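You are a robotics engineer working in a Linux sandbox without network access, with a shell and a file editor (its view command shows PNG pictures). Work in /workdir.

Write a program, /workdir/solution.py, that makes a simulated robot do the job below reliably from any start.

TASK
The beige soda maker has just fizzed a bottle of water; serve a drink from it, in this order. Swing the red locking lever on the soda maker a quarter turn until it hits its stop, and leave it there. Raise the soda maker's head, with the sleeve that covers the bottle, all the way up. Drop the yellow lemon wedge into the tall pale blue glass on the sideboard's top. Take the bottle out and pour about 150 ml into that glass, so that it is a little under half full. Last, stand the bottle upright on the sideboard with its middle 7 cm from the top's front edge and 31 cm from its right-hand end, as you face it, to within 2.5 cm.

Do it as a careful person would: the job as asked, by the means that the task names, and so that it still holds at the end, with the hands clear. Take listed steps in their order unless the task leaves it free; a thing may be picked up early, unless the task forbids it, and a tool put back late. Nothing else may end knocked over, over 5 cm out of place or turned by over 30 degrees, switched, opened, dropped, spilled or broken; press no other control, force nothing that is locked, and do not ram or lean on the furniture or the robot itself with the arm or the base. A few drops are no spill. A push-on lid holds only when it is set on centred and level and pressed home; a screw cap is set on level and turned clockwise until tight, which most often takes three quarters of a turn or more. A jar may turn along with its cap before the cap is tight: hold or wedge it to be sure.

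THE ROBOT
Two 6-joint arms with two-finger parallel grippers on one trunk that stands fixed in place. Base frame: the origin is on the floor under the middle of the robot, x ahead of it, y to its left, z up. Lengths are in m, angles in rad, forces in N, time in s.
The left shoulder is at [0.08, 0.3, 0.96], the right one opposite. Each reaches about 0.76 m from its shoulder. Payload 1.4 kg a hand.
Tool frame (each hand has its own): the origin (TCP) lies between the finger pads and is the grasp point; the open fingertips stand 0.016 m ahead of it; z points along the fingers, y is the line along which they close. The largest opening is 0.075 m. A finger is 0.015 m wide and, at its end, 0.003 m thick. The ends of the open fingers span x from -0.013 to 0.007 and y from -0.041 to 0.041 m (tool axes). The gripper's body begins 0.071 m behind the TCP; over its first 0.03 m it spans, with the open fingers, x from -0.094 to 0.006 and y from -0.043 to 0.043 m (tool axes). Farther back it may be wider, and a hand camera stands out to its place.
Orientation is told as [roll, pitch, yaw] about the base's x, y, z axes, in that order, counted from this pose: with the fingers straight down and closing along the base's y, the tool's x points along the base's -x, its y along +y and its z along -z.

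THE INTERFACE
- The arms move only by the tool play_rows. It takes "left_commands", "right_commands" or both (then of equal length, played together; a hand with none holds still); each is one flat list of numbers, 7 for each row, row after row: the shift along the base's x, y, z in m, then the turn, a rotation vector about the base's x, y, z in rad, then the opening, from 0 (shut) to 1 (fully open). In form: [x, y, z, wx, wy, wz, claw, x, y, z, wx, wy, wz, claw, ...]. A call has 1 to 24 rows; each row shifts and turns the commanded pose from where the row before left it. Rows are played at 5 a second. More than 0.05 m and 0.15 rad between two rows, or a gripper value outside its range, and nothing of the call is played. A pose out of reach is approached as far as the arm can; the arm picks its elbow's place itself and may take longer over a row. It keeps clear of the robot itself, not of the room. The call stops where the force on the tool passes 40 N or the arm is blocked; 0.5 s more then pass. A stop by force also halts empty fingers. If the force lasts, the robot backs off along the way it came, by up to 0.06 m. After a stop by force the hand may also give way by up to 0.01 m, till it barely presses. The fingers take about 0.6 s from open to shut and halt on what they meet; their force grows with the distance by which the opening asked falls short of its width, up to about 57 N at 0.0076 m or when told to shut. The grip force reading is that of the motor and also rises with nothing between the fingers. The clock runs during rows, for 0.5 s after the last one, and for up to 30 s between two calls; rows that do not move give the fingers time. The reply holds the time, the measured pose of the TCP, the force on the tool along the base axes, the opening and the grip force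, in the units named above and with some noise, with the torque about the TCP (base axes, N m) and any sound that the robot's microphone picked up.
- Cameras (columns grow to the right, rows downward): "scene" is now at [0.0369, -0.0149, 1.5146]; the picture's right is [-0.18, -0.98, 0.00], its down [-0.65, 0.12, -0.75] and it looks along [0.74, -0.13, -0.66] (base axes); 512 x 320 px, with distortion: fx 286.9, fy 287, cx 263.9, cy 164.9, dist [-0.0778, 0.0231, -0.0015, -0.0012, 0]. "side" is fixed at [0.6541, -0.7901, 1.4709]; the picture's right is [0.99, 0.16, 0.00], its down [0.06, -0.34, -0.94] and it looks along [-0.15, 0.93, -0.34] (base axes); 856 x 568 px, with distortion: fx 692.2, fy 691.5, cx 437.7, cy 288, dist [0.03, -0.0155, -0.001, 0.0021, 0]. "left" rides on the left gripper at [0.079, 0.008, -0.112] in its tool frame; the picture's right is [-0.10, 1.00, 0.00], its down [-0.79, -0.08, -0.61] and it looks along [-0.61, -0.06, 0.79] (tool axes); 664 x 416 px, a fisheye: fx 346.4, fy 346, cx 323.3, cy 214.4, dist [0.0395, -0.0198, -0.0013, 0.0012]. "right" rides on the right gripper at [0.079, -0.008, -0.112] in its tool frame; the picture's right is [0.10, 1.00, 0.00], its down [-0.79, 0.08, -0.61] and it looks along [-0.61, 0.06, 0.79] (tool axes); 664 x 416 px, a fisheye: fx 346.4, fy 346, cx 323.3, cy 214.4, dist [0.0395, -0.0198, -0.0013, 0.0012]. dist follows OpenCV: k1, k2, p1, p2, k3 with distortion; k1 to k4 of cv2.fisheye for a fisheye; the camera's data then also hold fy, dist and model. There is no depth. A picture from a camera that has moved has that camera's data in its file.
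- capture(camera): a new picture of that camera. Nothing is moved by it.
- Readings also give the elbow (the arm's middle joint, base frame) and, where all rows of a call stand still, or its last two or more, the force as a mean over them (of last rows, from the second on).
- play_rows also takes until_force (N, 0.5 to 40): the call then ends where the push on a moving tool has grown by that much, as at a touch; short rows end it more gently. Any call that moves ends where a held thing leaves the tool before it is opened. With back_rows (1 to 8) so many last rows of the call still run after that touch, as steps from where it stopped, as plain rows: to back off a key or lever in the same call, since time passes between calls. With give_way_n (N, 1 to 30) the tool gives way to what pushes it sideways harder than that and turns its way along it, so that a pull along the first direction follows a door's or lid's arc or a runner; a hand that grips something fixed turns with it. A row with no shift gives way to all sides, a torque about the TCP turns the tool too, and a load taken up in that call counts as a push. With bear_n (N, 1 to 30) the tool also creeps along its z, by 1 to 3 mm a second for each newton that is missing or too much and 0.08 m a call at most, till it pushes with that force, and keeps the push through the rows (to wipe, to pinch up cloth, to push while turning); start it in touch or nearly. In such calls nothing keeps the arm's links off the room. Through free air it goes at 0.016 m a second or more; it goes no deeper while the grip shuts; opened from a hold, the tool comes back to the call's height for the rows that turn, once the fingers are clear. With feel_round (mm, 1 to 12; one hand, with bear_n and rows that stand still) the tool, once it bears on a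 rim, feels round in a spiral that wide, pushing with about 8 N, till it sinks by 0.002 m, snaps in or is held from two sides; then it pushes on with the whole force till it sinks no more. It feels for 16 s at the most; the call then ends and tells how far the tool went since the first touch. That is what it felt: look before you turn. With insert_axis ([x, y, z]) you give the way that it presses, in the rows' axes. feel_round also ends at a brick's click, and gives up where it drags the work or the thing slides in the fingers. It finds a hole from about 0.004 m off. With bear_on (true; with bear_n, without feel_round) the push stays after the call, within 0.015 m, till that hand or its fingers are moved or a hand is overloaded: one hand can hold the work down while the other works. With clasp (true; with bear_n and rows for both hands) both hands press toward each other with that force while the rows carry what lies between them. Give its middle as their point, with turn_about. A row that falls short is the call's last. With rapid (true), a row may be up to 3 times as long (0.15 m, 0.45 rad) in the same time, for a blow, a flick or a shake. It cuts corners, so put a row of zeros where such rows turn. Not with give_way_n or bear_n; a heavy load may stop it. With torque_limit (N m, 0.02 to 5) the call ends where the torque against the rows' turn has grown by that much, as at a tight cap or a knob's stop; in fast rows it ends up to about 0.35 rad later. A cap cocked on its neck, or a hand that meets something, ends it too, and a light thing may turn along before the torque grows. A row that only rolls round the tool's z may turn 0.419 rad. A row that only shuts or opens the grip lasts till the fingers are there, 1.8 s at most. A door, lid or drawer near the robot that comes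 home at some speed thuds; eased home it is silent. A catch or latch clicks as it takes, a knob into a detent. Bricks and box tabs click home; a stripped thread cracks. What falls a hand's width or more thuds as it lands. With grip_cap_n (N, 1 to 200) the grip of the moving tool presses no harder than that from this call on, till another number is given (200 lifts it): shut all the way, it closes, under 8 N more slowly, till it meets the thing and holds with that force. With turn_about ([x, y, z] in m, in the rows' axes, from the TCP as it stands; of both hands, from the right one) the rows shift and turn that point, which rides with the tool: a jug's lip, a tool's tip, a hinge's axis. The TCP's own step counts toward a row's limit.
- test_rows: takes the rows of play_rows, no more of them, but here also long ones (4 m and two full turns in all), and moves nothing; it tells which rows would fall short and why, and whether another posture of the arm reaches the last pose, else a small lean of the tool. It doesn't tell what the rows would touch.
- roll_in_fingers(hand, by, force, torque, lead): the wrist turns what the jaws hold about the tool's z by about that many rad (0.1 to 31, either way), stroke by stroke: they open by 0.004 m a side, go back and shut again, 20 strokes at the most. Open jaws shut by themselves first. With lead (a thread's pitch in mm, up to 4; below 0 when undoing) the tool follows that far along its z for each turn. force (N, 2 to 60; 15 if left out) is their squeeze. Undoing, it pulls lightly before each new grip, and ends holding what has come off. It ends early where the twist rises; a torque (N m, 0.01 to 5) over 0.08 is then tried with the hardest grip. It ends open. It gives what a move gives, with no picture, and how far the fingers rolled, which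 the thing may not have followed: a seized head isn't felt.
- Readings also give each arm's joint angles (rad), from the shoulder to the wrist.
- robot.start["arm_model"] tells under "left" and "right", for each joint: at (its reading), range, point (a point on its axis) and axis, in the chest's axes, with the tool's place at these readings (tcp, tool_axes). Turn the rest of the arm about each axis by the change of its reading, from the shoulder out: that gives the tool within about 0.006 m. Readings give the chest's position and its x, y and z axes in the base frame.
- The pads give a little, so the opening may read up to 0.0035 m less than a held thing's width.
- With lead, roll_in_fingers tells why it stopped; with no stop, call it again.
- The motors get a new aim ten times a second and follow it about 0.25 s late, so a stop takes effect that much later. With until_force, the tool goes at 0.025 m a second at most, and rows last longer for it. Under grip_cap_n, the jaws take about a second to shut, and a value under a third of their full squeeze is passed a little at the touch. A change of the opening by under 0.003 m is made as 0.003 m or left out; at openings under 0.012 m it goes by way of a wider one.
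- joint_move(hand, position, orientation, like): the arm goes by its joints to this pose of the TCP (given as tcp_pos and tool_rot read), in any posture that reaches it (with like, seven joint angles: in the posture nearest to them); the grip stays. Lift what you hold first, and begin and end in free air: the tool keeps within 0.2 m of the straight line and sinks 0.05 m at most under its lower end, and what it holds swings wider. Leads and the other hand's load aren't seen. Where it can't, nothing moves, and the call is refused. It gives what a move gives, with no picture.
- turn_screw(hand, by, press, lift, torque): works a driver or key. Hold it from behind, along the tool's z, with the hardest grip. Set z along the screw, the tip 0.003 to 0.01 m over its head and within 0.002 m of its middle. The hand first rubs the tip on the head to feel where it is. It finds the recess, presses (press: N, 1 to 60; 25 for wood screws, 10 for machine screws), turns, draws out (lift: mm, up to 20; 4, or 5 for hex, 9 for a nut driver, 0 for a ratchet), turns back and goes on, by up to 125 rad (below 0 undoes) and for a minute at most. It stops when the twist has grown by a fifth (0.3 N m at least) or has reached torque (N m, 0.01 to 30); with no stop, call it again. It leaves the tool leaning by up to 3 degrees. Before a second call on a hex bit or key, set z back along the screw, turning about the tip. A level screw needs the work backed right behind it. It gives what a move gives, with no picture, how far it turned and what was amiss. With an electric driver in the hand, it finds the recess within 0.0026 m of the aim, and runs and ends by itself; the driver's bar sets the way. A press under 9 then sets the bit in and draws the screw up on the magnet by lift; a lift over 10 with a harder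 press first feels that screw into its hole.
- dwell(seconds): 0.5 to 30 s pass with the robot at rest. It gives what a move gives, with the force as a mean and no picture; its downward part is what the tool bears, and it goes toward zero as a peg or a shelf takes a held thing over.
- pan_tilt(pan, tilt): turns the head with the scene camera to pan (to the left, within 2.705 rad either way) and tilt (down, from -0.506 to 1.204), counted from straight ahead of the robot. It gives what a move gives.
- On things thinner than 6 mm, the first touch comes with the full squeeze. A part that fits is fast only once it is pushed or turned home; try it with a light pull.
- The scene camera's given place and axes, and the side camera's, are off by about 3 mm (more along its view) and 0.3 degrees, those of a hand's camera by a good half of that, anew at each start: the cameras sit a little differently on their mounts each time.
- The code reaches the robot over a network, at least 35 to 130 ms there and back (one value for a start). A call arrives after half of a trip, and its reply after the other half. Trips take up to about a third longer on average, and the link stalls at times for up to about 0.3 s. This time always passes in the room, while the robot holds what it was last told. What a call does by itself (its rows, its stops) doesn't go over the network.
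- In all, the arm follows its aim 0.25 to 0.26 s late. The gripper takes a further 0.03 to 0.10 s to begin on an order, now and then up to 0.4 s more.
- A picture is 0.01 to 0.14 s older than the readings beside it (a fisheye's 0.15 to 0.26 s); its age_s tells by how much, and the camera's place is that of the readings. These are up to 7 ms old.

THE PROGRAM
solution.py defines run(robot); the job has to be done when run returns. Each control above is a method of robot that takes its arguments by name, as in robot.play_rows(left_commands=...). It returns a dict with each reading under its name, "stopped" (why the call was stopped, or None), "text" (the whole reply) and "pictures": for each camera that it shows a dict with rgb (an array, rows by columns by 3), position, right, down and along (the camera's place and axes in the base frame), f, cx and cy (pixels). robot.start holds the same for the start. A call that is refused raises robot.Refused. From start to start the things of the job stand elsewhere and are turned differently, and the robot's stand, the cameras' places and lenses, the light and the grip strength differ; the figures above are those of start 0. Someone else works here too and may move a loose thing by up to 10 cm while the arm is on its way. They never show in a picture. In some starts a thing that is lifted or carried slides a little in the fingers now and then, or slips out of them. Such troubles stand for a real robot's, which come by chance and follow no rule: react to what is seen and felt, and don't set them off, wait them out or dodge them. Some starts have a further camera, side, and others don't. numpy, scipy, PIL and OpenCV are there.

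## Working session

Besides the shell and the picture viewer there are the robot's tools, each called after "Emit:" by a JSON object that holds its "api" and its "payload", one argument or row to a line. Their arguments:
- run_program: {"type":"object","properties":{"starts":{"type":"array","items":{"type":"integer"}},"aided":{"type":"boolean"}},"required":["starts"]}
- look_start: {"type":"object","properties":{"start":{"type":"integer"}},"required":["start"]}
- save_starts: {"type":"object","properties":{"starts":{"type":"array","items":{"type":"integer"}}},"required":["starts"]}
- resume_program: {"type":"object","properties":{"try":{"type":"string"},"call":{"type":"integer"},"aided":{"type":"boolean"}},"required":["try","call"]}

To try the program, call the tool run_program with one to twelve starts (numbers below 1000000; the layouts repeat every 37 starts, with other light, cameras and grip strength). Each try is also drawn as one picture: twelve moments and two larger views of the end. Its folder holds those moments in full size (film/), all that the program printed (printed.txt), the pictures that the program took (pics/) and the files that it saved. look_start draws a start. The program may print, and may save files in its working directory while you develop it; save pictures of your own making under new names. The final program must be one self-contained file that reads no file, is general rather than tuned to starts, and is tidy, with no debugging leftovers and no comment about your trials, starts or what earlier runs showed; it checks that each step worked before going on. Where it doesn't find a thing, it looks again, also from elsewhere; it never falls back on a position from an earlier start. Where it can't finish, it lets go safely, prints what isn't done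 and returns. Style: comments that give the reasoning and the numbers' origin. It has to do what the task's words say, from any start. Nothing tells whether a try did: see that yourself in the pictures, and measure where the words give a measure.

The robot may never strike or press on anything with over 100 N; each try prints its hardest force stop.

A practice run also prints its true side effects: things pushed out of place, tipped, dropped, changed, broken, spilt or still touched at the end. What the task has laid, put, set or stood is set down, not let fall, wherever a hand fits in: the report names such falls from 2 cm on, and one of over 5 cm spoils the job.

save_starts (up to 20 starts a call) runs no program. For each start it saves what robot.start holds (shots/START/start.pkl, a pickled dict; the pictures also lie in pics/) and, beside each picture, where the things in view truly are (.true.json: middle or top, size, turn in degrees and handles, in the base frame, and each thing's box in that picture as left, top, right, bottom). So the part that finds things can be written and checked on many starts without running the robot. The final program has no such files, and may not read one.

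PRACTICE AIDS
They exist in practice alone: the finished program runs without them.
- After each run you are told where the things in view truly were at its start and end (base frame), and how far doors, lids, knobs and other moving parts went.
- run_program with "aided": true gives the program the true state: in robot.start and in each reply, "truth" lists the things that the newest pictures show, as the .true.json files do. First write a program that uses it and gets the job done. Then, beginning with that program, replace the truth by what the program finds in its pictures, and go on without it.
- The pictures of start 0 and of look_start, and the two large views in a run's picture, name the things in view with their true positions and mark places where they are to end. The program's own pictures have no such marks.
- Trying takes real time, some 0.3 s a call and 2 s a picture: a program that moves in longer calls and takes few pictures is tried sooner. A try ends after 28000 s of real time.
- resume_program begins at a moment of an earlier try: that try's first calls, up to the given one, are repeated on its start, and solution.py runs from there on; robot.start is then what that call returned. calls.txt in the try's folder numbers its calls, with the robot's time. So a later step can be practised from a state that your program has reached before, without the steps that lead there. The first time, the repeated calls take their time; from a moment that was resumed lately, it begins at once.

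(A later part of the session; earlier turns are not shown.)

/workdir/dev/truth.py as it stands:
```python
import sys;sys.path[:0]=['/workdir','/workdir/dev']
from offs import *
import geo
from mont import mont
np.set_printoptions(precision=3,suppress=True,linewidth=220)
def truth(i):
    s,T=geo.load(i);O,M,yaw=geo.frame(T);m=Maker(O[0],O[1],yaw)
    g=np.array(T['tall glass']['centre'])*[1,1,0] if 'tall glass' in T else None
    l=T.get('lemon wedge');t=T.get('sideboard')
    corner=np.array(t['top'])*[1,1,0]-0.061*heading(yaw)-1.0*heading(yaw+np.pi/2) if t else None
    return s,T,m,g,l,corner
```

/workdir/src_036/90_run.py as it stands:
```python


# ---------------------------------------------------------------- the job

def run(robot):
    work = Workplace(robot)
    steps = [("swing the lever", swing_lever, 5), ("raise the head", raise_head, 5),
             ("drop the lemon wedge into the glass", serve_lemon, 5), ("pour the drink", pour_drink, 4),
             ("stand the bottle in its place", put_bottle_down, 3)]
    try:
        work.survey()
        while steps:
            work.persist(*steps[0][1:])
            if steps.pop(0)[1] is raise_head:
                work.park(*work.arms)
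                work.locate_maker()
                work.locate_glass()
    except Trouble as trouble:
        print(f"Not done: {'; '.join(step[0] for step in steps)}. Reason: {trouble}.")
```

```bash
cd /workdir; cat src/60_maker.py src/70_lemon.py
```

```text
# ---------------------------------------------------------------- the lever
# A fingertip pushes the flag round. It takes about 0.05 N m.

QUARTER, LEVER_TORQUE = np.pi / 2, 0.05


def lever_stroke(arm, maker, R, gap, finger, radius, end, cost):
    """The tip pushes the flag's long end away (radius above 0), or sweeps its short end aside (below 0).

    The tip's innermost corner keeps that radius. None if another part of the finger would touch near the shaft."""
    skin = np.vstack([finger_points(gap, sign, np.arange(0.016, -0.04, -0.004), 4)
                      for sign in ((1, -1) if gap == 0 else (finger,))])
    tip, skin = skin[skin[:, 2] > 0.015] @ R.T, skin @ R.T
    height = tip[:, 2].mean() - 0.003
    skin = skin[np.abs(skin[:, 2] - height) < 0.013]
    angles = np.linspace(min(maker.lever, end - 0.2), end, 6)
    ways = np.sign(radius) * about(2, maker.yaw + angles)[:, :, 0]
    outward = np.cross(ways, UP)
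    shift = abs(radius) - (tip @ outward.T).min(0)
    radii = skin @ outward.T + shift
    ahead = np.where(np.abs(np.sign(radius) * radii - 0.006) < 0.026, skin @ ways.T, -1.0)  # beside the flag
    touch = np.average(radii, 0, np.exp((ahead - ahead.max(0)) / 0.001))
    if touch.min() < 0.7 * abs(radius):
        return None
    places = maker.place(PIVOT) - height * UP + shift[:, None] * outward - (ahead.max(0) + 0.004)[:, None] * ways
    places = [places[0] - 0.007 * ways[0], *places, places[-1] - 0.009 * ways[-1]]
    return Plan(arm, gap, [(p, R) for p in places], cost, angles=angles, tip=tip.mean(0) @ R,
                pushes=LEVER_TORQUE / np.minimum(touch, 0.025)[:, None] * ways)


def plan_lever(work):
    maker, plans = work.maker, []
    pivot = maker.place(PIVOT)
    # Where the hand doesn't get all the way round the long end, the short end has to finish the turn.
    strokes = [(0.019, QUARTER, 0.0), (0.014, QUARTER, 0.25)]
    if maker.lever < deg(42):
        strokes += [(0.019, deg(62), 0.5), (0.019, deg(52), 0.6), (0.014, deg(52), 0.75)]
    else:
        strokes += [(-0.010, QUARTER, 0.1)]
    for arm, off, pitch, roll in itertools.product(work.arms, deg([-30, -20, -10, -5, 0, 5, 10, 20, 30, 40]),
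                                                   deg([0, 10, 18, 26]), deg([-90, -60, -30, 0, 30, 60, 90])):
        R = aim(bearing(arm.side, pivot) + off, pitch, roll)
        if arm.spare([(pivot - 0.045 * R[:, 2], R)])[0] > 0:
            plans += [lever_stroke(arm, maker, R, gap, finger, radius, end, cost + 0.1 * abs(off) + 0.2 * pitch + gap)
                      for gap, finger in ((0, 1), (FULL_GAP, 1), (FULL_GAP, -1)) for radius, end, cost in strokes]
    blocks = work.blocks("lever")

    def room(plan):
        first, *stroke, last = plan.poses
        way_in, way_out = ([backed(pose, by) for by in (0, 0.015, 0.03, 0.06)] for pose in (first, last))
        least = plan.gaps(blocks, stroke).min()
        if least > 0:
            balls = plan.arm.balls(plan.gap)
            passing = [(plan.angles[0], way_in, balls), (plan.angles[-1], way_out, balls)]
            passing += [(angle, [pose], balls[balls[:, 2] < 0]) for angle, pose in zip(plan.angles, stroke)]
            for angle, poses, own in passing:
                least = min(least, gaps_to(maker.changed(lever=angle).lever_blocks(), poses, own).min() + 0.004)
            least = min(least, plan.gaps(blocks, way_in + way_out).min())
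        return least

    return work.choose([plan for plan in plans if plan], room, least_spare=0.001)


def swing_lever(work):
    plan = plan_lever(work)
    if not plan:
        raise Trouble("no hand gets at the lever")
    work.approach(plan)
    arm, (_, *stroke, after), end = plan.arm, plan.poses, plan.angles[-1]
    arm.push_at, rows = plan.tip, []
    for (p, R), push in zip(stroke, plan.pushes):
        rows += arm.rows_through([(p, R)], 0.04, push)
    if end == QUARTER:  # a little farther and 1.5 N harder, to be sure of the stop
        rows += arm.rows_through([(p + 0.002 * unit(push), R)], 0.04, push + 1.5 * unit(push)) + [STILL] * 2
    arm.play(rows + arm.rows_through([(p, R)], 0.04, 0 * UP) + arm.rows_through([after], 0.04) + [STILL])
    arm.follow([backed(after, 0.07)], 0.08, rest=1)
    angle, doubt = work.measure(arm, "lever", end)
    work.maker.lever = QUARTER if end == QUARTER and is_at_stop(angle, doubt) else min(angle, deg(80))
    if work.maker.lever < end - deg(9):
        raise Trouble("the lever didn't go far enough")


def is_at_stop(angle, doubt):
    return angle > QUARTER - deg(3) - min(2 * doubt, deg(10))


# ---------------------------------------------------------------- the head
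# It sticks at the bottom harder than the soft wrist can lift, and a harder pull would tip the maker.
# So the fingers first squeeze it up against the open latch. From there a finger under its tab lifts it.

LOOSE = 0.008  # from this lift on, it sticks no more


def plan_squeeze(work):
    """The upper finger has to lie over the latch, the lower under the head, and neither near the fizz button."""
    maker, plans = work.maker, []
    latch = maker.place([[a, PIVOT[1], LATCH_TOP] for a in (0.013, 0.02, 0.027)])
    underside = maker.place([[a, -0.031, HEAD_UNDERSIDE] for a in np.arange(-0.02, 0.04, 0.005)])
    tips = maker.place([[a, b, (LATCH_TOP + HEAD_UNDERSIDE) / 2] for a in np.arange(0.01, 0.055, 0.003)
                        for b in np.arange(-0.044, -0.015, 0.002)])
    button = post(maker.place([0.005, 0, 0]), 0.022, 1.15, 1.2)  # with the way that it rises
    near = [button, maker.lever_blocks()[0], post(maker.origin, 0.0233, 1.08, 1.13), *maker.body_blocks()[1:]]
    fingers = np.vstack([finger_points(gap, sign, [0.016, 0.002, -0.012, -0.03], 3)
                         for gap in (FULL_GAP, 0.056) for sign in (1, -1)])
    for yaw, roll in itertools.product(deg(np.arange(-10, 91, 10)), deg([70, 80, 90, 100, 110, -80, -90, -100])):
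        R = aim(maker.yaw + yaw, 0, roll)
        P = tips - 0.016 * R[:, 2]
        hold = np.min([inside_finger((spots - P[:, None]) @ R).max(1) for spots in (latch, underside)], 0)
        margin = np.minimum(hold, distance_to(near, P[:, None] + fingers @ R.T).min(1) - 0.001)
        if margin.max() > 0:
            cost = np.exp(-margin.max() / 0.004) + 0.4 * abs(abs(roll) - QUARTER)
            plans += [Plan(arm, FULL_GAP, [(P[margin.argmax()], R)], cost, margin=margin.max()) for arm in work.arms]
    blocks = work.blocks()
    return work.choose(plans, lambda plan: plan.gaps(
        blocks, [backed(plan.poses[0], by) for by in (0, 0.015, 0.03, 0.06)]).min(), wanted=0.003)


def squeeze_head(work):
    plan = plan_squeeze(work)
    if not plan:
        raise Trouble("no hand gets at the maker's head")
    work.approach(plan)
    arm, (p, R) = plan.arm, plan.poses[0]
    # The jaws stop at 0.058 m while it sticks, and at the head's own 0.042 m once it has come loose.
    for force in (28, 40, 55):
        arm.set_gap(0, grip_cap_n=force)
        arm.play([STILL] * 4)
        if arm.gap() < 0.052:
            break
    lift = float(np.clip(0.056 - arm.gap(), 0, 0.015))
    # The upper finger drags the latch along as it lets go. So it pulls the way that keeps the lever at its stop.
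    p = p + lift / 2 * UP - 0.008 * heading(work.maker.yaw + QUARTER)
    arm.follow([(p, R)], 0.05)
    arm.let_go(FULL_GAP)
    arm.follow([backed((p, R), 0.07)], 0.07, rest=1)
    work.maker.lift = lift
    work.maker.lift = work.measure(arm, "lift", lift)[0]
    if work.maker.lift < LOOSE:
        raise Trouble("the maker's head didn't come loose")
    with contextlib.suppress(Trouble):  # from here the flag may be hard to make out
        angle, doubt = work.measure(arm, "lever", QUARTER)
        if not is_at_stop(angle, doubt):
            work.maker.lever = min(angle, deg(80))


def plan_lift(work):
    """With the hand on its side, the lower fingertip goes under the tab."""
    maker, plans = work.maker, []
    for arm, yaw, pitch, roll in itertools.product(work.arms, deg(np.arange(-40, 41, 10)), deg([0, 10]), deg([90, -90])):
        R = aim(maker.yaw + yaw, pitch, roll)
        tip = np.array([-0.003, -np.sign(R[2, 1]) * FULL_GAP / 2, 0.016])
        poses = [(maker.place([-0.056 - 0.006 * abs(np.sin(yaw)), 0, TAB_UNDERSIDE + lift]) - R @ tip, R)
                 for lift in (maker.lift - 0.008, maker.lift, HEAD_TRAVEL)]
        plans.append(Plan(arm, FULL_GAP, poses, 0.4 * yaw ** 2 + 0.3 * pitch, tip=tip))
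    low, high = work.blocks(), work.blocks("head")
    return work.choose(plans, lambda plan: min(
        plan.gaps(low, [backed(plan.poses[0], by) for by in (0, 0.03, 0.06)]).min(),
        plan.gaps(high, between(*plan.poses[1:], 0.035)).min()), wanted=0.003, least_spare=0.012)


def lift_head(work):
    plan = plan_lift(work)
    if not plan:
        raise Trouble("no hand gets under the maker's tab")
    work.approach(plan)
    arm, (_, under, (top, R)) = plan.arm, plan.poses
    arm.push_at, arm.heard = plan.tip - [0, 0, 0.008], ""
    # The push bends the arm by some 0.14 m. It is built up and taken off within one call, since the
    # robot would take the arm for blocked. Once moving, the head runs some 0.02 m ahead of the hand.
    end = max(top[2] - 0.02, under[0][2] + 0.005) * UP + top * [1, 1, 0]
    rows = arm.rows_through([under], 0.2, work.lift_force * UP) + arm.rows_through([(end, R)], 0.06) + [STILL] * 2
    work.lift_force += 1.2  # for the next go, should this one fall short
    arm.play(rows + arm.rows_through([(end - 0.01 * UP, R)], 0.2, 0 * UP) + [STILL])
    p = arm.meant()[0] - max(arm.miss()[0][2], 0) * UP
    work.maker.lift = HEAD_TRAVEL if "click" in arm.heard else work.maker.lift + max(p[2] - under[0][2], 0)
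    arm.follow([(p, R), backed((p, R), 0.09)], 0.08, rest=1)
    work.maker.lift = work.measure(arm, "lift", work.maker.lift, FAR_OFF)[0]
    if work.maker.lift < HEAD_TRAVEL - 0.005:
        raise Trouble("the maker's head didn't go all the way up")
    work.maker.lift = HEAD_TRAVEL
    work.look_round()


# ---------------------------------------------------------------- the lemon wedge

WEDGE_LENGTH, WEDGE_WIDTH = 0.044, 0.014
PINCH = np.array([0.0, 0.0, 0.011])  # where the wedge's middle is held, in the tool frame
GENTLE = 5                           # N: soft food keeps a dent from 7 N on


def wedge_balls(way):
    """The held wedge, lying along that direction of the tool frame."""
    return np.array([[*(PINCH + t * way), WEDGE_WIDTH / 2 + 0.001] for t in (-0.016, 0, 0.016)])


def pinching(spot, R, width):
    """The pose at which fingers that are this far apart touch the top on either side of the spot."""
    lowest = min((finger_points(width, sign) @ R[2]).min() for sign in (1, -1))
    return (spot - R @ PINCH) * [1, 1, 0] + (TOP - lowest) * UP, R


def pick_plans(arm, lemon):
    """The fingers close level, across the wedge or, less surely, on its ends."""
    plans, lengthwise = [], heading(lemon.yaw)
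    for off, pitch, roll in itertools.product(deg(np.arange(-50, 51, 10)), deg([-85, -70, -55, -42, -30]),
                                              deg(np.arange(-90, 91, 15))):
        R = aim(bearing(arm.side, lemon.origin) + off, pitch, roll)
        slope, askew = np.arcsin(abs(R[2, 1])), np.arcsin(min(abs(level(R[:, 1]) @ lengthwise), 1))
        if slope < deg(25) and not deg(25) < askew < deg(80):
            by_ends = askew > 1
            width = WEDGE_LENGTH if by_ends else WEDGE_WIDTH
            cost = 2 * slope ** 2 + 0.1 * abs(off) + 0.15 * abs(pitch + deg(55)) + 0.05 * abs(roll)
            cost += 0.6 + 8 * (askew - np.pi / 2) ** 2 if by_ends else 2 * askew ** 2
            p, _ = pinching(lemon.origin, R, width)
            plans.append(Plan(arm, min(width + 0.04, FULL_GAP), [(p, R), (p + 0.035 * UP, R)], cost, width=width,
                              way=np.array([0, 1.0, 0]) if by_ends else unit(lengthwise @ R * [1, 0, 1])))
    return plans


def room_to_pick(work, plan):
    (p, R), hover = plan.poses
    balls = plan.arm.balls(plan.gap)
    over_top = gaps_to(work.blocks("bottle", "base", "glass"), [(p, R)], balls[balls[:, 2] < -0.03])[0]
    return min(over_top - 0.004, plan.gaps(work.blocks("top"), [(p, R), hover, backed(hover, 0.06)]).min() - 0.004)


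def plan_drop(work, arm, wedge):
    """The wedge hangs over the glass's middle, as upright as may be, with it and the fingers just above the rim."""
    plans = []
    for off, pitch in itertools.product(deg(np.arange(-30, 31, 10)), deg(np.arange(-70, -9, 10))):
        R = aim(bearing(arm.side, work.glass) + off, pitch)
        lowest = min((wedge[:, :3] @ R[2] - wedge[:, 3]).min(), (finger_points(0.04, 1) @ R[2]).min())
        p = work.glass - R @ PINCH * [1, 1, 0] + (RIM + 0.01 - lowest) * UP
        lying = np.linalg.norm((R @ (wedge[-1, :3] - wedge[0, :3]))[:2])
        plans.append(Plan(arm, 0.04, [(p, R)], 0.2 * abs(off) + 6 * lying + 0.3 * abs(pitch + deg(30))))
    blocks = work.blocks()
    return work.choose(plans, lambda plan: plan.gaps(blocks, [plan.poses[0], backed(plan.poses[0], 0.05)]).min())


def plan_pick(work, lemon):
    """A hand that also reaches the glass comes first, since another has to pass the wedge on."""
    plans = []
    for arm in work.arms:
        drop = plan_drop(work, arm, wedge_balls(np.array([0.7, 0, 0.7])))
        for plan in pick_plans(arm, lemon):
            plan.cost += drop.cost if drop else 2.5
            plans.append(plan)
    return work.choose(plans, lambda plan: room_to_pick(work, plan), wanted=0.01)


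def lemon_on_top(work, view):
    def may_lie_at(spot):
        # Seen through the glass, a wedge in it seems to lie behind it.
        return work.is_free(spot[None])[0] and not view.cover(work.glass + GLASS["clear glass"], 2)[
            tuple(np.clip(view.pixel(spot), 0, [view.width - 1, view.height - 1]).astype(int)[::-1])]

    return find_lemon(view, may_lie_at)


def touch_down(arm, pose):
    """Lower the fingertips until the top holds them back, which shows as a lag behind their goal."""
    for depth in (0.008, 0.015, 0.022):
        arm.follow([(pose[0] - depth * UP, pose[1])], 0.05, rest=1)
        lag = -arm.miss()[0][2]
        if lag > 0.004:
            return pose[0] - (depth - lag) * UP, pose[1]
    raise Trouble("the fingers don't meet the top")


def sight_lemon(arm, spot, leeway):
    """The wedge's place as this hand sees it. Looking at a slant, it tells its bearing better than its distance."""
    view = arm.look()
    seen = find_lemon(view, lambda there: np.linalg.norm((there - spot)[:2]) < 0.15)
    if seen:
        ahead, steep = level(spot - view.eye), -unit(spot + LEMON_Z * UP - view.eye)[2]
        shift = seen.origin - spot
        shift -= (1 - steep) * (shift @ ahead) * ahead
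        if np.linalg.norm(shift) < leeway:
            return spot + shift
    raise Trouble("the lemon wedge isn't where it was seen")


def face_maker(work, arm, near, gap):
    """Pointing down, a hand's camera sees too little of the maker. So it looks at that first, from close by."""
    toward = work.maker.place([0.05, 0, 0]) - near
    plans = [Plan(arm, gap, [(near + up * UP - back * level(toward), aim(yaw, deg(-30)))],
                  wrap(yaw - azimuth(toward)) ** 2 + 2 * (up + back))
             for yaw in bearing(arm.side, near) + deg(np.arange(-50, 51, 10))
             for up in (0.04, 0.08, 0.13) for back in (0.03, 0.07, 0.12)]
    blocks = work.blocks()
    plan = best_plan(plans, lambda plan: plan.gaps(blocks).min() - 0.03, 0.01)
    if plan:
        work.travel(arm, plan.poses[0], gap)
        work.fix(arm, FAR_OFF)


def pick_lemon(work):
    lemon = work.look_for("the lemon wedge", lambda view: lemon_on_top(work, view))
    plan = work.plan = work.pick = plan_pick(work, lemon)
    if not plan:
        raise Trouble("no hand gets at the lemon wedge")
    arm, (p, R) = plan.arm, plan.poses[0]
    start = backed((p + 0.06 * UP, R), 0.05)
    face_maker(work, arm, start[0], plan.gap)
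    work.travel(arm, start, plan.gap)
    spot = sight_lemon(arm, lemon.origin, 0.03)
    arm.follow([(pinching(spot, R, plan.width)[0] + 0.03 * UP, R)], 0.08)
    arm.trim(0.002)
    p, _ = touch_down(arm, pinching(sight_lemon(arm, spot, 0.015), R, plan.width))
    sink = (plan.gap - plan.width) / 2 * abs(R[2, 1])  # on a slope, the lower finger rises as it closes
    arm.follow([(p - (0.002 + sink) * UP, R)], 0.05)
    arm.set_gap(0, grip_cap_n=GENTLE)
    arm.play([STILL] * 2)
    if abs(arm.gap() - plan.width) > 0.009 or arm.gap() < 0.007:
        arm.let_go(plan.gap)
    else:
        arm.holds, arm.load = "wedge", wedge_balls(plan.way)
    arm.follow([(p + 0.07 * UP, R)], 0.08, rest=1)
    if not arm.holds or arm.has_lost_it():
        raise Trouble("the fingers missed the lemon wedge")


def plan_handover(work, arm):
    """A place to lay the wedge where the other hand gets it, pointing the way that hand comes."""
    pick, other, plans = work.pick, work.other(arm), []
    for a, b, turned in itertools.product((0.04, 0.08, 0.12), np.arange(0.1, 0.7, 0.04), deg(np.arange(-90, 91, 15))):
        spot, R = work.top.place([a, b, 0]), about(2, turned) @ pick.poses[0][1]
        toward = bearing(other.side, spot)
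        spare = other.spare([pinching(spot, aim(toward, deg(-50)), WEDGE_WIDTH)])[0]
        cost = np.exp(-max(spare, 0) / 0.03) + np.sin(azimuth(R @ pick.way) - toward) ** 2 + 0.1 * abs(turned)
        p, _ = pinching(spot, R, pick.width)
        if spare > 0.01 and distance_to(work.blocks("top"), spot + LEMON_Z * UP) > 0.06:
            plans.append(Plan(arm, pick.gap, [(p, R), (p + 0.06 * UP, R)], cost))
    return work.choose(plans, lambda plan: room_to_pick(work, plan), wanted=0.01)


def lay_lemon_down(work, plan):
    arm, (p, R) = plan.arm, plan.poses[0]
    work.plan = plan
    work.travel(arm, (p + 0.06 * UP, R))
    arm.follow([(p + 0.025 * UP, R)], 0.08)
    arm.trim(0.002)
    p, R = touch_down(arm, (p, R))
    arm.follow([(p, R)], 0.05)
    arm.let_go(plan.gap)
    arm.follow([(p + 0.07 * UP, R)], 0.08)
    work.park(arm)


def drop_lemon(work, plan):
    """Correct the hand by the glass from a little short of it, then open the fingers over it."""
    arm, (p, R) = plan.arm, plan.poses[0]
    work.plan, ahead = plan, level(R[:, 2])
    looks = [Plan(arm, 0.02, [(work.glass - back * ahead + (RIM + up) * UP, aim(azimuth(ahead), deg(pitch)))],
                  abs(up - 0.05) + abs(back - 0.09) + 0.005 * abs(pitch + 35))
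             for back in (0.09, 0.12, 0.15) for up in (0.05, 0.07, 0.09) for pitch in (-45, -35, -25)]
    blocks = work.blocks()
    look = best_plan(looks, lambda look: look.gaps(blocks).min() - 0.025, 0.01)
    if not look:
        raise Trouble("the hand can't look at the glass")
    work.travel(arm, look.poses[0])
    work.fix_by_glass(arm)
    arm.follow([(p + 0.015 * UP - 0.04 * ahead, R)], 0.1, rest=1)
    work.fix_by_glass(arm, NEARLY_RIGHT)
    arm.follow([(p + 0.01 * UP, R)], 0.05)
    arm.trim(0.003)
    arm.follow([(p, R)], 0.05, rest=1)
    if arm.has_lost_it():
        raise Trouble("the lemon wedge slipped out")
    arm.let_go(arm.gap() + 0.025)
    arm.follow([(p + 0.03 * UP - 0.08 * ahead, R)], 0.1)
    work.park(arm)


def serve_lemon(work):
    if not work.holder("wedge"):
        pick_lemon(work)
    arm = work.holder("wedge")
    plan = plan_drop(work, arm, arm.load)
    if not plan:
        plan = plan_handover(work, arm)
        if not plan:
            raise Trouble("the lemon wedge can't be brought to the glass")
        return lay_lemon_down(work, plan)
    drop_lemon(work, plan)
    empty = work.glass_floor
    work.locate_glass()
    if np.subtract(*np.percentile(work.glass_floor - empty, [85, 15])) < 0.1:
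        try:
            work.look_for("the lemon wedge", lambda view: lemon_on_top(work, view))
        except Trouble:
            print("The lemon wedge was let go over the glass, but is to be seen neither in it nor beside it.")
        else:
            raise Trouble("the lemon wedge fell beside the glass")
    work.lemon_served = True
```

```bash
cd /workdir; cat src/80_bottle.py src/90_run.py; cat dev/harness.py; cat build.sh; cat dev/lg.sh
```

```text
# ---------------------------------------------------------------- the bottle
# Its body is wider than the jaws open, so it is held by the neck, with the fingers pointing a little up.

GRIP_PITCH = deg(8)
MOUTH = np.array([-0.009, 0.0, 0.005])    # the middle of its mouth in the tool frame
DOWNWARD = -aim(0, GRIP_PITCH)[2]          # from its mouth to its foot, likewise
HELD_BOTTLE = np.array([[*(MOUTH + (BOTTLE_H - height) * DOWNWARD), radius] for height, radius in (
    (0.03, 0.042), (0.06, 0.042), (0.09, 0.042), (0.12, 0.042), (0.15, 0.041), (0.185, 0.028), (0.215, 0.018))])
WANTED = 150.0                             # ml
GOAL = [0.07, 0.31, TOP]                   # from the top's front edge and from its right-hand end
# While it tilts (degrees), how far its mouth is short of the glass's middle and above the rim.
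POUR_PATH = np.array([[0, 0.12, 0.16], [30, 0.06, 0.15], [55, 0.03, 0.11], [72, 0.018, 0.07], [79, 0.014, 0.05],
                      [83, 0.013, 0.045]])
SAG = deg(1.5)                             # by how much the pads let it tilt less than the hand does


def weight(work):
    return 0.0098 * (work.fill + 60) * UP  # the empty bottle weighs about 60 g


def holding(foot, yaw):
    R = aim(yaw, GRIP_PITCH)
    return foot + BOTTLE_H * UP - R @ MOUTH, R


def pouring(glass, yaw, hand, tilt):
    """The hand rolls to its left (hand 1) or right. Tilted any other way, the bottle would swivel in the fingers."""
    out = heading(yaw + hand * np.pi / 2)
    short, high = (np.interp(np.degrees(tilt), POUR_PATH[:, 0], POUR_PATH[:, k]) for k in (1, 2))
    R = turn(tilt * np.cross(UP, out)) @ aim(yaw, GRIP_PITCH)
    return glass - short * out + (RIM + high) * UP - R @ MOUTH, R


def room_with_bottle(arm, poses, blocks):
    return clearance(arm.side, poses, np.vstack([hand_balls(arm.side, 0.035), HELD_BOTTLE]), blocks).min()


def plan_pour(work, arm):
    plans = [Plan(arm, 0.035, [pouring(work.glass, yaw, hand, tilt) for tilt in deg([0, 15, 30, 45, 60, 75, 92])],
                  0.3 * abs(off), yaw=yaw, hand=hand)
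             for off in deg(np.arange(-50, 51, 10)) for yaw in [bearing(arm.side, work.glass) + off] for hand in (1, -1)]
    blocks, glass = work.blocks("bottle", "glass"), [post(work.glass, GLASS_R, TOP, RIM)]
    return work.choose(plans, lambda plan: min(room_with_bottle(arm, plan.poses, blocks) - 0.01,
                                               room_with_bottle(arm, plan.poses[:4], glass)),
                       wanted=0.012, least_spare=0.015)


def plan_stand(work, arm, foot):
    plans = [Plan(arm, FULL_GAP, [holding(foot + up * UP, yaw) for up in (0, 0.05)], 0.3 * abs(off), yaw=yaw)
             for off in deg(np.arange(-50, 51, 10)) for yaw in [bearing(arm.side, foot) + off]]
    blocks = work.blocks("bottle", "top")
    return work.choose(plans, lambda plan: min(
        room_with_bottle(arm, plan.poses, blocks),
        plan.gaps(blocks, [backed(plan.poses[0], by) for by in (0, 0.05, 0.1)]).min()), wanted=0.01, least_spare=0.012)


def plan_take(work):
    """Under the nozzle it has 0.007 m to rise, so it slides out first. A hand that can also pour comes first."""
    foot, inside, plans = work.bottle, work.bottle_is_inside(), []
    for arm in work.arms:
        then = plan_stand(work, arm, work.top.place(GOAL)) if is_poured(work) else plan_pour(work, arm)
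        for off, out in itertools.product(deg(np.arange(-50, 51, 10)), deg(np.arange(-45, 46, 15)) if inside else [0]):
            yaw = bearing(arm.side, foot) + off
            back = -heading(work.maker.yaw + out)
            steps = [0.035 * back, 0.12 * back + 0.035 * UP] if inside else [0.01 * UP, 0.05 * UP]
            cost = (then.cost if then else 2.5) + 0.3 * abs(off) + 0.15 * abs(wrap(work.maker.yaw + out - yaw)) * inside
            plans.append(Plan(arm, FULL_GAP, [holding(foot + step, yaw) for step in [0 * UP] + steps], cost, yaw=yaw))
    blocks, above = work.blocks("bottle", "base", "top", "head"), work.maker.head_blocks()

    def room(plan):
        way_in, way_out = [backed(plan.poses[0], by) for by in (0, 0.03, 0.06, 0.1)], along(plan.poses, 0.02)
        return min(plan.gaps(blocks + above, way_in).min(), room_with_bottle(plan.arm, way_out, blocks),
                   gaps_to(above, way_out, hand_balls(plan.arm.side, 0.035)).min())

    return work.choose(plans, room, wanted=0.008, least_spare=0.012)


def take_bottle(work):
    plan = plan_take(work)
    if not plan:
        raise Trouble("no hand gets at the bottle")
    arm, heavy = plan.arm, weight(work)
    work.approach(plan)
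    arm.set_gap(0, grip_cap_n=200)
    if abs(arm.gap() - 2 * NECK_R) > 0.005:
        raise Trouble("the fingers missed the bottle's neck")
    # The soft arm is told to bear the weight, and somewhat more against its own friction.
    arm.holds, arm.load, arm.push_at = "bottle", HELD_BOTTLE, MOUTH + 0.15 * DOWNWARD
    arm.goal, work.bottle = arm.read(), None
    offset, rows = arm.meant()[0] - plan.poses[0][0], []
    for (p, R), speed, share in zip(plan.poses, (0.03, 0.04, 0.08), (0.89, 1.07, 1.22)):
        rows += arm.rows_through([(p + offset, R)], speed, share * heavy)
    arm.play(rows)


def tilt_to(work, plan, tilt, push=None):
    plan.arm.carry([pouring(work.glass, plan.yaw, plan.hand, tilt)], push)


def watch_glass(work, arm):
    """The ml in the glass, or None if no water shows. The same picture keeps the bottle's mouth over the glass."""
    view, solids = arm.look(), moved(GLASS, work.glass)
    fit = seek(view, lambda x: as_seen(solids, view.eye, x), np.zeros((1, 6)), np.repeat([0.003, 0.012], 3), 16, 2)
    if fit.score < GOOD_FIT - 0.06:  # the stream and the water hide some of its edges
        raise Trouble("the glass went out of sight")
    arm.learn(view, fit.x)
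    return water_in(view, work.glass)


def let_run(work, plan, tilt, onset, most):
    """Tilt on until the water in the glass, with what is still to come, makes the amount. Returns the last tilt.

    By the bottle's shape, a degree lets out some 33 ml, over about 2.5 s. The tilt is known only to a degree
    or so, so it grows slowly, and what is seen in the glass tells when to stop."""
    then, before, waited = 0.0, None, 0
    for _ in range(25):
        tilt_to(work, plan, tilt)
        ml, now = watch_glass(work, plan.arm), plan.arm.readings["time_s"]
        if ml:
            work.poured, rate = ml, np.clip((ml - before) / (now - then), 0, 30) if before else 15
            if ml + 0.7 * rate > WANTED:
                break
            if ml + 2.5 * rate < WANTED + 10:
                tilt += deg(0.6)
        elif tilt < most:
            tilt = min(tilt + deg(1.5 if tilt < onset else 0.7), most)
        elif (waited := waited + 1) > 2:
            break
        then, before = now, ml
    return tilt


def pour(work, plan):
    arm, full = plan.arm, work.fill + work.poured
    onset, most = tilt_that_leaves(work.fill) + SAG, tilt_that_leaves(full - WANTED) + SAG + deg(1.2)
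    steps = [tilt for tilt in deg([30, 55]) if tilt < onset - deg(20)]
    work.plan = plan
    work.travel(arm, plan.poses[0])
    try:
        for tilt in steps + [onset - deg(14)]:
            tilt_to(work, plan, tilt)
        work.fix_by_glass(arm)
        tilt_to(work, plan, onset - deg(7))
        arm.trim(0.005, 2)
        tilt = onset - deg(2)
        # Each round ends with a look at still water. If none shows yet, the bottle tilts less than the hand.
        for further in deg([0, 2, 4, 6]):
            tilt = let_run(work, plan, tilt, onset, most + further)
            tilt_to(work, plan, tilt - deg(8))
            arm.robot.dwell(seconds=0.7)
            work.poured = watch_glass(work, arm) or work.poured
            if work.poured > WANTED - 15:
                break
            tilt -= deg(0.3)
    finally:
        work.fill = full - work.poured
        if not arm.has_lost_it():
            for tilt in steps[::-1] + [0]:
                tilt_to(work, plan, tilt, 1.25 * weight(work))
    if not is_poured(work):
        raise Trouble("too little water shows in the glass")


def stand_bottle(work, plan):
    arm, (p, R) = plan.arm, plan.poses[0]
    work.plan = plan
    work.travel(arm, plan.poses[1])
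    work.fix(arm, FAR_OFF)
    arm.carry([(p + 0.02 * UP, R)])
    arm.trim(0.006, 2)
    work.fix(arm)
    # With the push taken off, the bottle's own weight sets it down.
    down, pushes = (p - 0.002 * UP, R), (arm.push, 1.5 * UP, -0.5 * UP)
    arm.play([row for push in pushes for row in arm.rows_through([down], 0.04, push)] + [STILL])
    p, R = arm.pose()
    work.bottle = (p + R @ MOUTH) * [1, 1, 0] + TOP * UP
    arm.let_go(FULL_GAP)
    arm.follow([(p - 0.1 * level(R[:, 2]) + 0.02 * UP, R)], 0.1, push=0 * UP)
    work.park(arm)
    work.locate_bottle()


def plan_stand_aside(work, arm, for_other=True):
    """A place to stand the bottle for the while, apart from where it is to end, and in reach of the other hand."""
    spots = [work.top.place([a, b, TOP]) for a in (0.06, 0.09, 0.12) for b in np.arange(0.08, 0.7, 0.03)]
    blocks, hands, pairs = work.blocks("top"), [arm, work.other(arm) if for_other else arm], []
    for foot in spots:
        if np.linalg.norm(foot - work.top.place(GOAL)) > 0.055 and distance_to(blocks, foot + 0.01 * UP) > 0.06:
            pairs.append([plan_stand(work, hand, foot) for hand in hands])
    return min(filter(all, pairs), key=lambda pair: pair[0].cost + pair[1].cost, default=[None])[0]


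def is_poured(work):
    return work.poured > WANTED - 25


def pour_drink(work):
    if not work.holder("bottle"):
        take_bottle(work)
    arm = work.holder("bottle")
    plan = plan_pour(work, arm)
    if plan:
        return pour(work, plan)
    plan = plan_stand_aside(work, arm)
    if not plan:
        raise Trouble("the bottle can't be brought to the glass")
    stand_bottle(work, plan)


def is_in_place(work):
    """Of the 0.025 m allowed, 0.009 m are kept back for the errors in seeing the bottle and the top's corner."""
    return work.bottle is not None and np.linalg.norm(work.bottle - work.top.place(GOAL)) < 0.016


def put_bottle_in_place(work):
    if not work.holder("bottle"):
        take_bottle(work)
    arm = work.holder("bottle")
    plan = plan_stand(work, arm, work.top.place(GOAL)) or plan_stand_aside(work, arm)
    if not plan:
        raise Trouble("the bottle can't be brought to its place")
    stand_bottle(work, plan)


# ---------------------------------------------------------------- the job

Step = collections.namedtuple("Step", "name is_done attempt goes")
STEPS = [Step("swing the lever to its stop", lambda work: work.maker.lever == QUARTER, swing_lever, 8),
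         Step("loosen the maker's head", lambda work: work.maker.lift >= LOOSE, squeeze_head, 4),
         Step("raise the maker's head", lambda work: work.maker.lift == HEAD_TRAVEL, lift_head, 4),
         Step("drop the lemon wedge into the glass", lambda work: work.lemon_served, serve_lemon, 7),
         Step("pour the drink", is_poured, pour_drink, 5),
         Step("stand the bottle in its place", is_in_place, put_bottle_in_place, 4)]


def steps_left(work):
    return [step for step in STEPS if work.maker is None or not step.is_done(work)]


def work_through(work):
    """Always go at the first step that isn't done, so that one which came undone is done again before the next."""
    goes, reason = collections.Counter(), "it didn't work"
    while steps_left(work):
        step, work.plan = steps_left(work)[0], None
        if goes[step] == step.goes:
            raise Trouble(reason)
        goes[step] += 1
        try:
            step.attempt(work)
            work.failed = []
        except Trouble as trouble:
            reason = str(trouble)
            work.failed += [work.plan] if work.plan else []
            with contextlib.suppress(Trouble):  # the next go, with what is known so far, may still work
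                work.back_off()
                work.look_round()


def clear_hands(work):
    """Set down what a hand still holds, and take both hands away."""
    work.failed = []
    with contextlib.suppress(Trouble):
        if work.holder("wedge"):
            lay_lemon_down(work, work.pick)
        if arm := work.holder("bottle"):
            plan = plan_stand(work, arm, work.top.place(GOAL)) or plan_stand_aside(work, arm, for_other=False)
            if plan:
                stand_bottle(work, plan)
    with contextlib.suppress(Trouble):
        work.park(*work.arms)


def run(robot):
    work = Workplace(robot)
    try:
        work.survey()
        work_through(work)
    except Trouble as trouble:
        print(f"Not done: {'; '.join(step.name for step in steps_left(work))}. Reason: {trouble}.")
    clear_hands(work)


# ================================================================ development harness
import sys, time, pickle, traceback, copy
sys.path.insert(0, '/workdir/dev')
from rec import Rec
_run = run
REC = None
def _mm(v): return np.round(np.asarray(v) * 1000).astype(int)
def _truth():
    T = REC.T; out = []
    if 'soda maker catch' in T: out.append(f"lever {T['soda maker catch']['now']:.0f} pivot {_mm(T['soda maker catch']['pivot'][:2])}")
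    if 'soda maker head' in T: out.append(f"lift {135 - 1000 * T['soda maker head']['now']:.0f}")
    for n in ('lemon wedge', 'tall glass', 'soda bottle'):
        if n in T: out.append(f"{n.split()[-1]} {_mm(T[n]['centre'])}")
    return ' '.join(out)
def _describe(r):
    p, Rm = r.poses[0]; z = Rm[:, 2]; st = stance_of(r.arm.side, [r.poses[0]])[0]
    return (f"{r.arm.side[0]} c{r.cost:.2f} room {r.room*1000:.0f} spare {r.spare*1000:.0f} p {_mm(p)} az {np.degrees(azimuth(z)):.0f} pitch {np.degrees(np.arcsin(z[2])):.0f} wyaw {np.degrees(st[4]):.0f} roll {np.degrees(st[5]):.0f} gap {r.gap:.3f} "
            + ' '.join(f"{k}={np.round(getattr(r, k), 3)}" for k in ('margin', 'width', 'hand') if hasattr(r, k)) + (f' F {np.linalg.norm(r.pushes, axis=1).round(1)}' if hasattr(r, 'pushes') else '') + (f" end {np.degrees(r.angles[-1]):.0f}" if hasattr(r, 'angles') else ''))
_depth = [0]
def _wrap_plan(name):
    f = globals()[name]
    def g(*a, **k):
        _depth[0] += 1
        try: r = f(*a, **k)
        finally: _depth[0] -= 1
        if not _depth[0]: REC.say(' ', name, _describe(r) if r else 'NONE')
        return r
    globals()[name] = g
for _n in [n for n in list(globals()) if n.startswith('plan_')]: _wrap_plan(_n)
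def _wrap(owner, name, show=None, tag=False):
    f = getattr(owner, name, None) if owner else globals().get(name)
    if f is None: return
    def g(*a, **k):
        old = REC.tag
        if tag: REC.tag = name
        try: r = f(*a, **k)
        finally: REC.tag = old
        if show:
            s = show(r, *a)
            if s: REC.say('   ', name, s)
        return r
    setattr(owner, name, g) if owner else globals().__setitem__(name, g)
def _fit(r, *a): return f"score {r.score:.2f} n {len(r.hits)} shift {_mm(r.x[:3])} turn {np.degrees(r.x[3:6]).round(1)}" + (f" value {r.x[6]:.4f} +- {r.error[6]:.4f} part {r.part('flag'):.2f} {r.part('head'):.2f} | {_truth()}" if len(r.x) > 6 and r.error is not None else '')
_wrap(None, 'camera_error', _fit); _wrap(None, 'fit_moving', _fit)
_learn = Arm.learn
def learn(arm, view, x):
    p = arm.pose()[0]; _learn(arm, view, x)
    REC.say('      learn', arm.side[0], f"cap {REC.n} moved {_mm(arm.pose()[0] - p)} total {_mm(arm.pose()[0] - arm.read()[0])} {np.degrees(turn_of(arm.pose()[1] @ arm.read()[1].T)).round(1)} at {_mm(arm.pose()[0])}")
Arm.learn = learn
_wrap(Arm, 'trim', lambda r, arm, *a: f"miss {_mm(arm.miss()[0])} {np.degrees(arm.miss()[1]).round(1)} lead {_mm(arm.lead[0])}")
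_wrap(Arm, 'set_gap', lambda r, arm, gap, *a: f"{gap:.3f} -> {arm.gap():.4f} F {arm.value('grasp_force')} miss {_mm(arm.miss()[0])}")
_wrap(None, 'touch_down', lambda r, arm, pose, *a: f"at {_mm(r[0] - pose[0])} miss {_mm(arm.miss()[0])}")
_wrap(None, 'find_lemon', lambda r, *a: f"{r and (_mm(r.origin), round(np.degrees(r.yaw)))} true {REC.T.get('lemon wedge') and (_mm(REC.T['lemon wedge']['centre']), REC.T['lemon wedge'].get('yaw'))}")
_wrap(None, 'find_glass', lambda r, *a: f"{None if r is None else _mm(r)} true {REC.T.get('tall glass') and _mm(REC.T['tall glass']['centre'])}")
_wrap(None, 'find_again', lambda r, *a: f"{None if r is None else _mm(r)} | {_truth()}")
_wrap(None, 'bottle_holds', lambda r, *a: f"{r}")
_wrap(None, 'tilt_to', lambda r, work, plan, tilt, *a: f"{np.degrees(tilt):.1f} miss {_mm(plan.arm.miss()[0])} {np.degrees(plan.arm.miss()[1]).round(1)} bottle {REC.T.get('soda bottle', {}).get('tilt', '')}")
_wrap(None, 'watch_glass', lambda r, *a: f"{r and round(r)} cap {REC.n}", True)
_wrap(Workplace, 'locate_glass', lambda r, w: f"floor change {np.subtract(*np.percentile(w.glass_floor - _floor.pop(), [85, 15])) if _floor else 0:.2f}" + (_floor.append(w.glass_floor) or ''))
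_floor = []
_wrap(Workplace, 'locate_maker', lambda r, w: f"{_mm(w.maker.place(PIVOT))} {np.degrees(w.maker.yaw):.1f} | {_truth()}")
for _n in ('fix', 'measure', 'fix_by_glass', 'look_for'): _wrap(Workplace, _n, None, True)
for _n in ('sight_lemon',): _wrap(None, _n, None, True)
exec(open('/workdir/dev/extra.py').read())
def _logged(attempt):
    def at(w):
        REC.say('BEGIN', attempt.__name__); WORK[:] = [w]
        try: attempt(w)
        except Trouble as e: REC.say('TROUBLE', attempt.__name__, e, '|', _truth()); SEQ.append(f"{attempt.__name__}!({e})"); raise
        REC.say('END', attempt.__name__, '|', _truth()); SEQ.append(f"{attempt.__name__[:5]}{REC.last['time_s']:.0f}")
        if attempt.__name__ in ('swing_lever', 'squeeze_head') and 'soda maker catch' in REC.T: SEQ[-1] += f"<{REC.T['soda maker catch']['now']:.0f}>"
    return at
STEPS[:] = [s._replace(attempt=_logged(globals()[s.attempt.__name__])) for s in STEPS[:globals().get('LAST', 9)]]
WORK = []
SEQ = []
def run(robot):
    global REC
    REC = Rec(robot)
    REC.say('START', _truth())
    try: _run(REC)
    except Exception: REC.say(traceback.format_exc()); SEQ.append(traceback.format_exc()[-200:])
    w = WORK and WORK[0]
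    if w and w.poured and w.bottle is not None:
        left = bottle_holds(w.picture(), w.bottle)
        SEQ.append(f"| seen {w.poured:.0f} ml, bottle {w.fill + w.poured:.0f} -> {left and round(left)}")
        g = REC.T.get('goal of soda bottle')
        if g: SEQ.append(f"goal err {_mm(w.top.place(GOAL) - g['centre'])[:2]}")
    REC.say('FINISH', _truth())
    print(' '.join(SEQ), f"w{time.time() - REC.t0:.0f}")
#!/bin/bash
# build.sh extra.py : the program + development harness ; build.sh : the final program
cd /workdir
cat src/*.py > /tmp/final.py; cp /tmp/final.py dev/lib.py
cat /tmp/final.py "$@" > solution.py
python3 -m py_compile solution.py && echo built
#!/bin/bash
# lg.sh run start [from-pattern] [to-pattern]
f=/workdir/runs/$1_start$2/log.txt
awk -v a="${3:-START}" -v b="${4:-FINISH}" '$0~a{p=1} p{print} p&&$0~b{exit}' $f | sed -E 's/ w[0-9]+\]/]/; s/  +/ /g; s/\[ /[/g' | grep -v "camera_error.*XX" | cut -c1-${W:-210}
```

```bash
cd /workdir; dev/lg.sh 039 13 | grep -v camera_error | cut -c1-200; ls shots | tr '\n' ' '; cat dev/t_survey.py; nproc
```

```text
[0 0s] START lever 0 pivot [756 111] lift 0 wedge [532 344 867] glass [536 -38 925] bottle [706 169 989]
[3 0s] bottle_holds 398.99326258019136
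[4 0s] find_glass [535 -35 0] true [536 -38 925]
[4 0s] locate_glass floor change 0.00
[4 0s] BEGIN swing_lever
[4 0s] plan_lever l c1.22 room 8 spare 16 p [716 98 1220] az -15 pitch 18 wyaw 7 roll 92 gap 0.075 F [2.4 2.5 2.6 2.6 2.6 2.8] end 52
[8 14s] learn l cap 5 moved [-17 5 7] total [-17 5 7] [-2. -0.5 0.2] at [563 140 1178]
[8 14s] TROUBLE swing_lever the left arm is shorter than it reads | lever 0 pivot [756 111] lift 0 wedge [532 344 867] glass [536 -38 925] bottle [706 169 989]
[11 21s] locate_maker [755 116 1185] 0.3 | lever 0 pivot [756 111] lift 0 wedge [532 344 867] glass [536 -38 925] bottle [706 169 989]
[12 21s] find_glass [535 -35 0] true [536 -38 925]
[12 21s] locate_glass floor change 0.02
[12 21s] BEGIN swing_lever
[12 21s] plan_lever l c2.25 room 5 spare 2 p [712 104 1216] az -15 pitch 26 wyaw 6 roll 93 gap 0.075 F [3.1 3.4 3.4 3.5 3.6 3.8] end 52
[14 27s] learn l cap 8 moved [2 -1 -1] total [-15 4 6] [-2. -0.6 -0.1] at [583 138 1149]
[15 30s] trim miss [0 -2 2] [-0.2 -0.1 -0.1] lead [0 0 0]
[16 30s] learn l cap 9 moved [0 3 -2] total [-16 6 4] [-2.5 -1.2 -1.3] at [686 115 1199]
[18 34s] trim miss [0 0 0] [0.1 0.1 -0. ] lead [0 -2 2]
[21 40s] fit_moving score 0.60 n 456 shift [-2 -5 2] turn [0.4 0.6 1.2] value 1.1781 +- 0.0136 part 0.66 0.73 | lever 70 pivot [756 111] lift 0 wedge [532 344 867] glass [536 -38 925] bottle [706 169 
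[21 40s] learn l cap 10 moved [1 -3 1] total [-14 3 4] [-2.1 -0.6 -0.1] at [670 110 1185]
[21 40s] END swing_lever | lever 70 pivot [756 111] lift 0 wedge [532 344 867] glass [536 -38 925] bottle [706 169 989]
[21 40s] BEGIN swing_lever
[21 40s] plan_lever l c1.13 room 3 spare 14 p [733 175 1184] az 5 pitch 10 wyaw 20 roll 4 gap 0.075 F [2.7 2.8 2.8 2.8 2.9 3.1] end 90
[23 47s] learn l cap 11 moved [1 2 -1] total [-12 4 5] [-2.2 -1.5 0.8] at [587 163 1159]
[24 50s] trim miss [1 1 1] [-0.1 -0.3 -0.3] lead [0 -2 2]
[25 50s] learn l cap 12 moved [1 1 -2] total [-11 3 3] [-2.1 -0.4 0.9] at [704 172 1176]
[28 54s] trim miss [0 0 1] [0.1 0.3 0.1] lead [0 1 0]
[31 59s] fit_moving score 0.65 n 474 shift [2 -1 -1] turn [0.3 -1.1 0.2] value 1.4133 +- 0.0236 part 0.64 0.62 | lever 90 pivot [756 111] lift 0 wedge [532 344 867] glass [536 -38 925] bottle [706 169
[31 59s] learn l cap 13 moved [0 -1 1] total [-11 2 4] [-1.9 -1.4 1.1] at [657 164 1170]
[31 59s] TROUBLE swing_lever the lever didn't go far enough | lever 90 pivot [756 111] lift 0 wedge [532 344 867] glass [536 -38 925] bottle [706 169 989]
[34 67s] locate_maker [756 116 1185] 0.5 | lever 90 pivot [756 111] lift 0 wedge [532 344 867] glass [536 -38 925] bottle [706 169 989]
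[35 67s] find_glass [535 -35 0] true [536 -38 925]
[35 67s] locate_glass floor change 0.02
[35 67s] BEGIN swing_lever
[35 67s] plan_lever l c0.92 room 6 spare 10 p [732 134 1188] az 15 pitch -0 wyaw 34 roll -90 gap 0.000 F [3. 3. 3. 3. 3. 3.] end 90
[37 74s] learn l cap 16 moved [-1 -4 -3] total [-12 1 2] [-1.4 -1.4 1.3] at [634 103 1180]
[38 77s] trim miss [1 -1 2] [-0.2 -0.4 0.2] lead [0 1 0]
[39 77s] learn l cap 17 moved [1 3 1] total [-11 2 3] [-1.3 -1.8 0.9] at [703 130 1187]
[43 82s] trim miss [-2 0 -1] [0.2 0.8 0.2] lead [1 1 2]
[46 88s] fit_moving score 0.73 n 856 shift [0 -3 -1] turn [0. 0.2 0.3] value 1.5804 +- 0.0163 part 0.84 0.77 | lever 90 pivot [756 111] lift 0 wedge [532 344 867] glass [536 -38 925] bottle [706 169 9
[46 88s] learn l cap 18 moved [0 -2 -1] total [-11 1 3] [-1.4 -1.6 1.2] at [662 115 1188]
[46 88s] END swing_lever | lever 90 pivot [756 111] lift 0 wedge [532 344 867] glass [536 -38 925] bottle [706 169 989]
[46 88s] BEGIN squeeze_head
[46 88s] plan_squeeze l c0.92 room 4 spare 30 p [712 131 1140] az 0 pitch -0 wyaw 24 roll 100 gap 0.075 margin=0.003
[49 98s] learn l cap 19 moved [-3 -1 6] total [-15 2 7] [-2. -1.5 1.3] at [559 128 1149]
[50 102s] trim miss [0 0 -2] [0.1 0.7 0.2] lead [1 1 2]
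[51 102s] learn l cap 20 moved [2 4 -1] total [-13 3 6] [-1.8 -1.3 1.2] at [684 136 1140]
[52 105s] trim miss [0 0 -1] [0.1 0.4 0.3] lead [1 1 2]
[53 108s] set_gap 0.000 -> 0.0427 F 27.1 miss [1 0 -16]
[56 111s] set_gap 0.075 -> 0.0751 F 0.1 miss [1 -3 -8]
[58 113s] fit_moving score 0.67 n 792 shift [-2 -1 -4] turn [0. -0.5 -0.3] value 0.0185 +- 0.0003 part 0.29 0.77 | lever 83 pivot [756 111] lift 21 wedge [532 344 867] glass [536 -38 925] bottle [706 
[58 113s] learn l cap 21 moved [-2 -2 -3] total [-15 2 3] [-1.9 -1.8 0.9] at [641 122 1144]
[59 113s] fit_moving score 0.68 n 787 shift [0 0 0] turn [0. 0. 0.] value 1.3933 +- 0.0201 part 0.68 0.76 | lever 83 pivot [756 111] lift 21 wedge [532 344 867] glass [536 -38 925] bottle [706 169 989
[59 113s] learn l cap 22 moved [0 0 0] total [-15 2 3] [-1.9 -1.8 0.9] at [641 121 1144]
[59 113s] END squeeze_head | lever 83 pivot [756 111] lift 21 wedge [532 344 867] glass [536 -38 925] bottle [706 169 989]
[59 113s] BEGIN swing_lever
[59 113s] plan_lever NONE
[59 113s] TROUBLE swing_lever no hand gets at the lever | lever 83 pivot [756 111] lift 21 wedge [532 344 867] glass [536 -38 925] bottle [706 169 989]
[62 129s] locate_maker [757 116 1185] 0.4 | lever 83 pivot [756 111] lift 21 wedge [532 344 867] glass [536 -38 925] bottle [706 169 989]
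[63 129s] find_glass [535 -35 0] true [536 -38 925]
[63 129s] locate_glass floor change 0.03
[63 129s] BEGIN swing_lever
[63 129s] plan_lever NONE
[63 129s] TROUBLE swing_lever no hand gets at the lever | lever 83 pivot [756 111] lift 21 wedge [532 344 867] glass [536 -38 925] bottle [706 169 989]
[64 129s] locate_maker [757 116 1185] 0.6 | lever 83 pivot [756 111] lift 21 wedge [532 344 867] glass [536 -38 925] bottle [706 169 989]
[65 129s] find_glass [535 -35 0] true [536 -38 925]
[65 129s] locate_glass floor change 0.03
[65 129s] BEGIN swing_lever
[65 129s] plan_lever NONE
[65 129s] TROUBLE swing_lever no hand gets at the lever | lever 83 pivot [756 111] lift 21 wedge [532 344 867] glass [536 -38 925] bottle [706 169 989]
[66 129s] locate_maker [757 116 1185] 0.5 | lever 83 pivot [756 111] lift 21 wedge [532 344 867] glass [536 -38 925] bottle [706 169 989]
[67 129s] find_glass [535 -35 0] true [536 -38 925]
[67 129s] locate_glass floor change 0.02
[67 129s] BEGIN swing_lever
[67 129s] plan_lever NONE
[67 129s] TROUBLE swing_lever no hand gets at the lever | lever 83 pivot [756 111] lift 21 wedge [532 344 867] glass [536 -38 925] bottle [706 169 989]
[68 129s] locate_maker [757 116 1185] 0.5 | lever 83 pivot [756 111] lift 21 wedge [532 344 867] glass [536 -38 925] bottle [706 169 989]
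[69 129s] find_glass [535 -35 0] true [536 -38 925]
[69 129s] locate_glass floor change 0.02
[69 129s] FINISH lever 83 pivot [756 111] lift 21 wedge [532 344 867] glass [536 -38 925] bottle [706 169 989]
0 1 10 11 12 13 14 15 16 17 18 19 2 20 21 22 23 24 25 26 27 28 29 3 30 31 32 33 34 35 36 37 38 39 4 5 6 7 8 9 from truth import *
import time
class Fake2:
    def __init__(s,st): s.start=st
    def capture(s,camera): return {'pictures':{camera:s.start['pictures'][camera]}}
for i in (range(40) if len(sys.argv)<2 else eval(sys.argv[1])):
    s,T,m,g,l,c=truth(i)
    w=Workplace(Fake2(s),) ;t0=time.process_time()
    r=find_maker(w.picture())
    if not r: print(i,'no maker');continue
    w.maker,w.head_error=r;w.bottle=w.maker.place(BASE_TOP*UP);t1=time.process_time()
    v=w.picture()
    w.top=find_top(v,w.maker);t2=time.process_time()
    fill=bottle_holds(v,w.bottle)
    steps = np.arange(0.03, 1.0, 0.008)
    spots = w.top.place([[a, b, 0] for a in steps[steps < TOP_DEPTH] for b in steps])
    a, b, _ = w.maker.local(spots).T
    spots = spots[w.is_free(spots) & ((b < 0) | (a < -0.09))]
    w.glass=find_glass(v,spots);t3=time.process_time()
    le=lemon_on_top(w,v) if w.glass is not None else None
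    mm=lambda a:np.round(a[:2]*1000).astype(int)
    print(i,'maker',mm(w.maker.origin-m.origin),round(np.degrees(w.maker.yaw-m.yaw),1),'top',c is not None and mm(w.top.local(c)*-1),round(np.degrees(w.top.yaw-m.yaw),1),'goal',mm(w.top.place(GOAL)-T['goal of soda bottle']['centre']) if 'goal of soda bottle' in T else None,'fill',fill and round(fill),'glass',None if w.glass is None or g is None else mm(w.glass-g),'lemon',le and l and (mm(le.origin-l['centre']),round((np.degrees(le.yaw)-l['yaw']+90)%180-90)),'t %.1f %.1f %.1f'%(t1-t0,t2-t1,t3-t2),flush=True)
2
```

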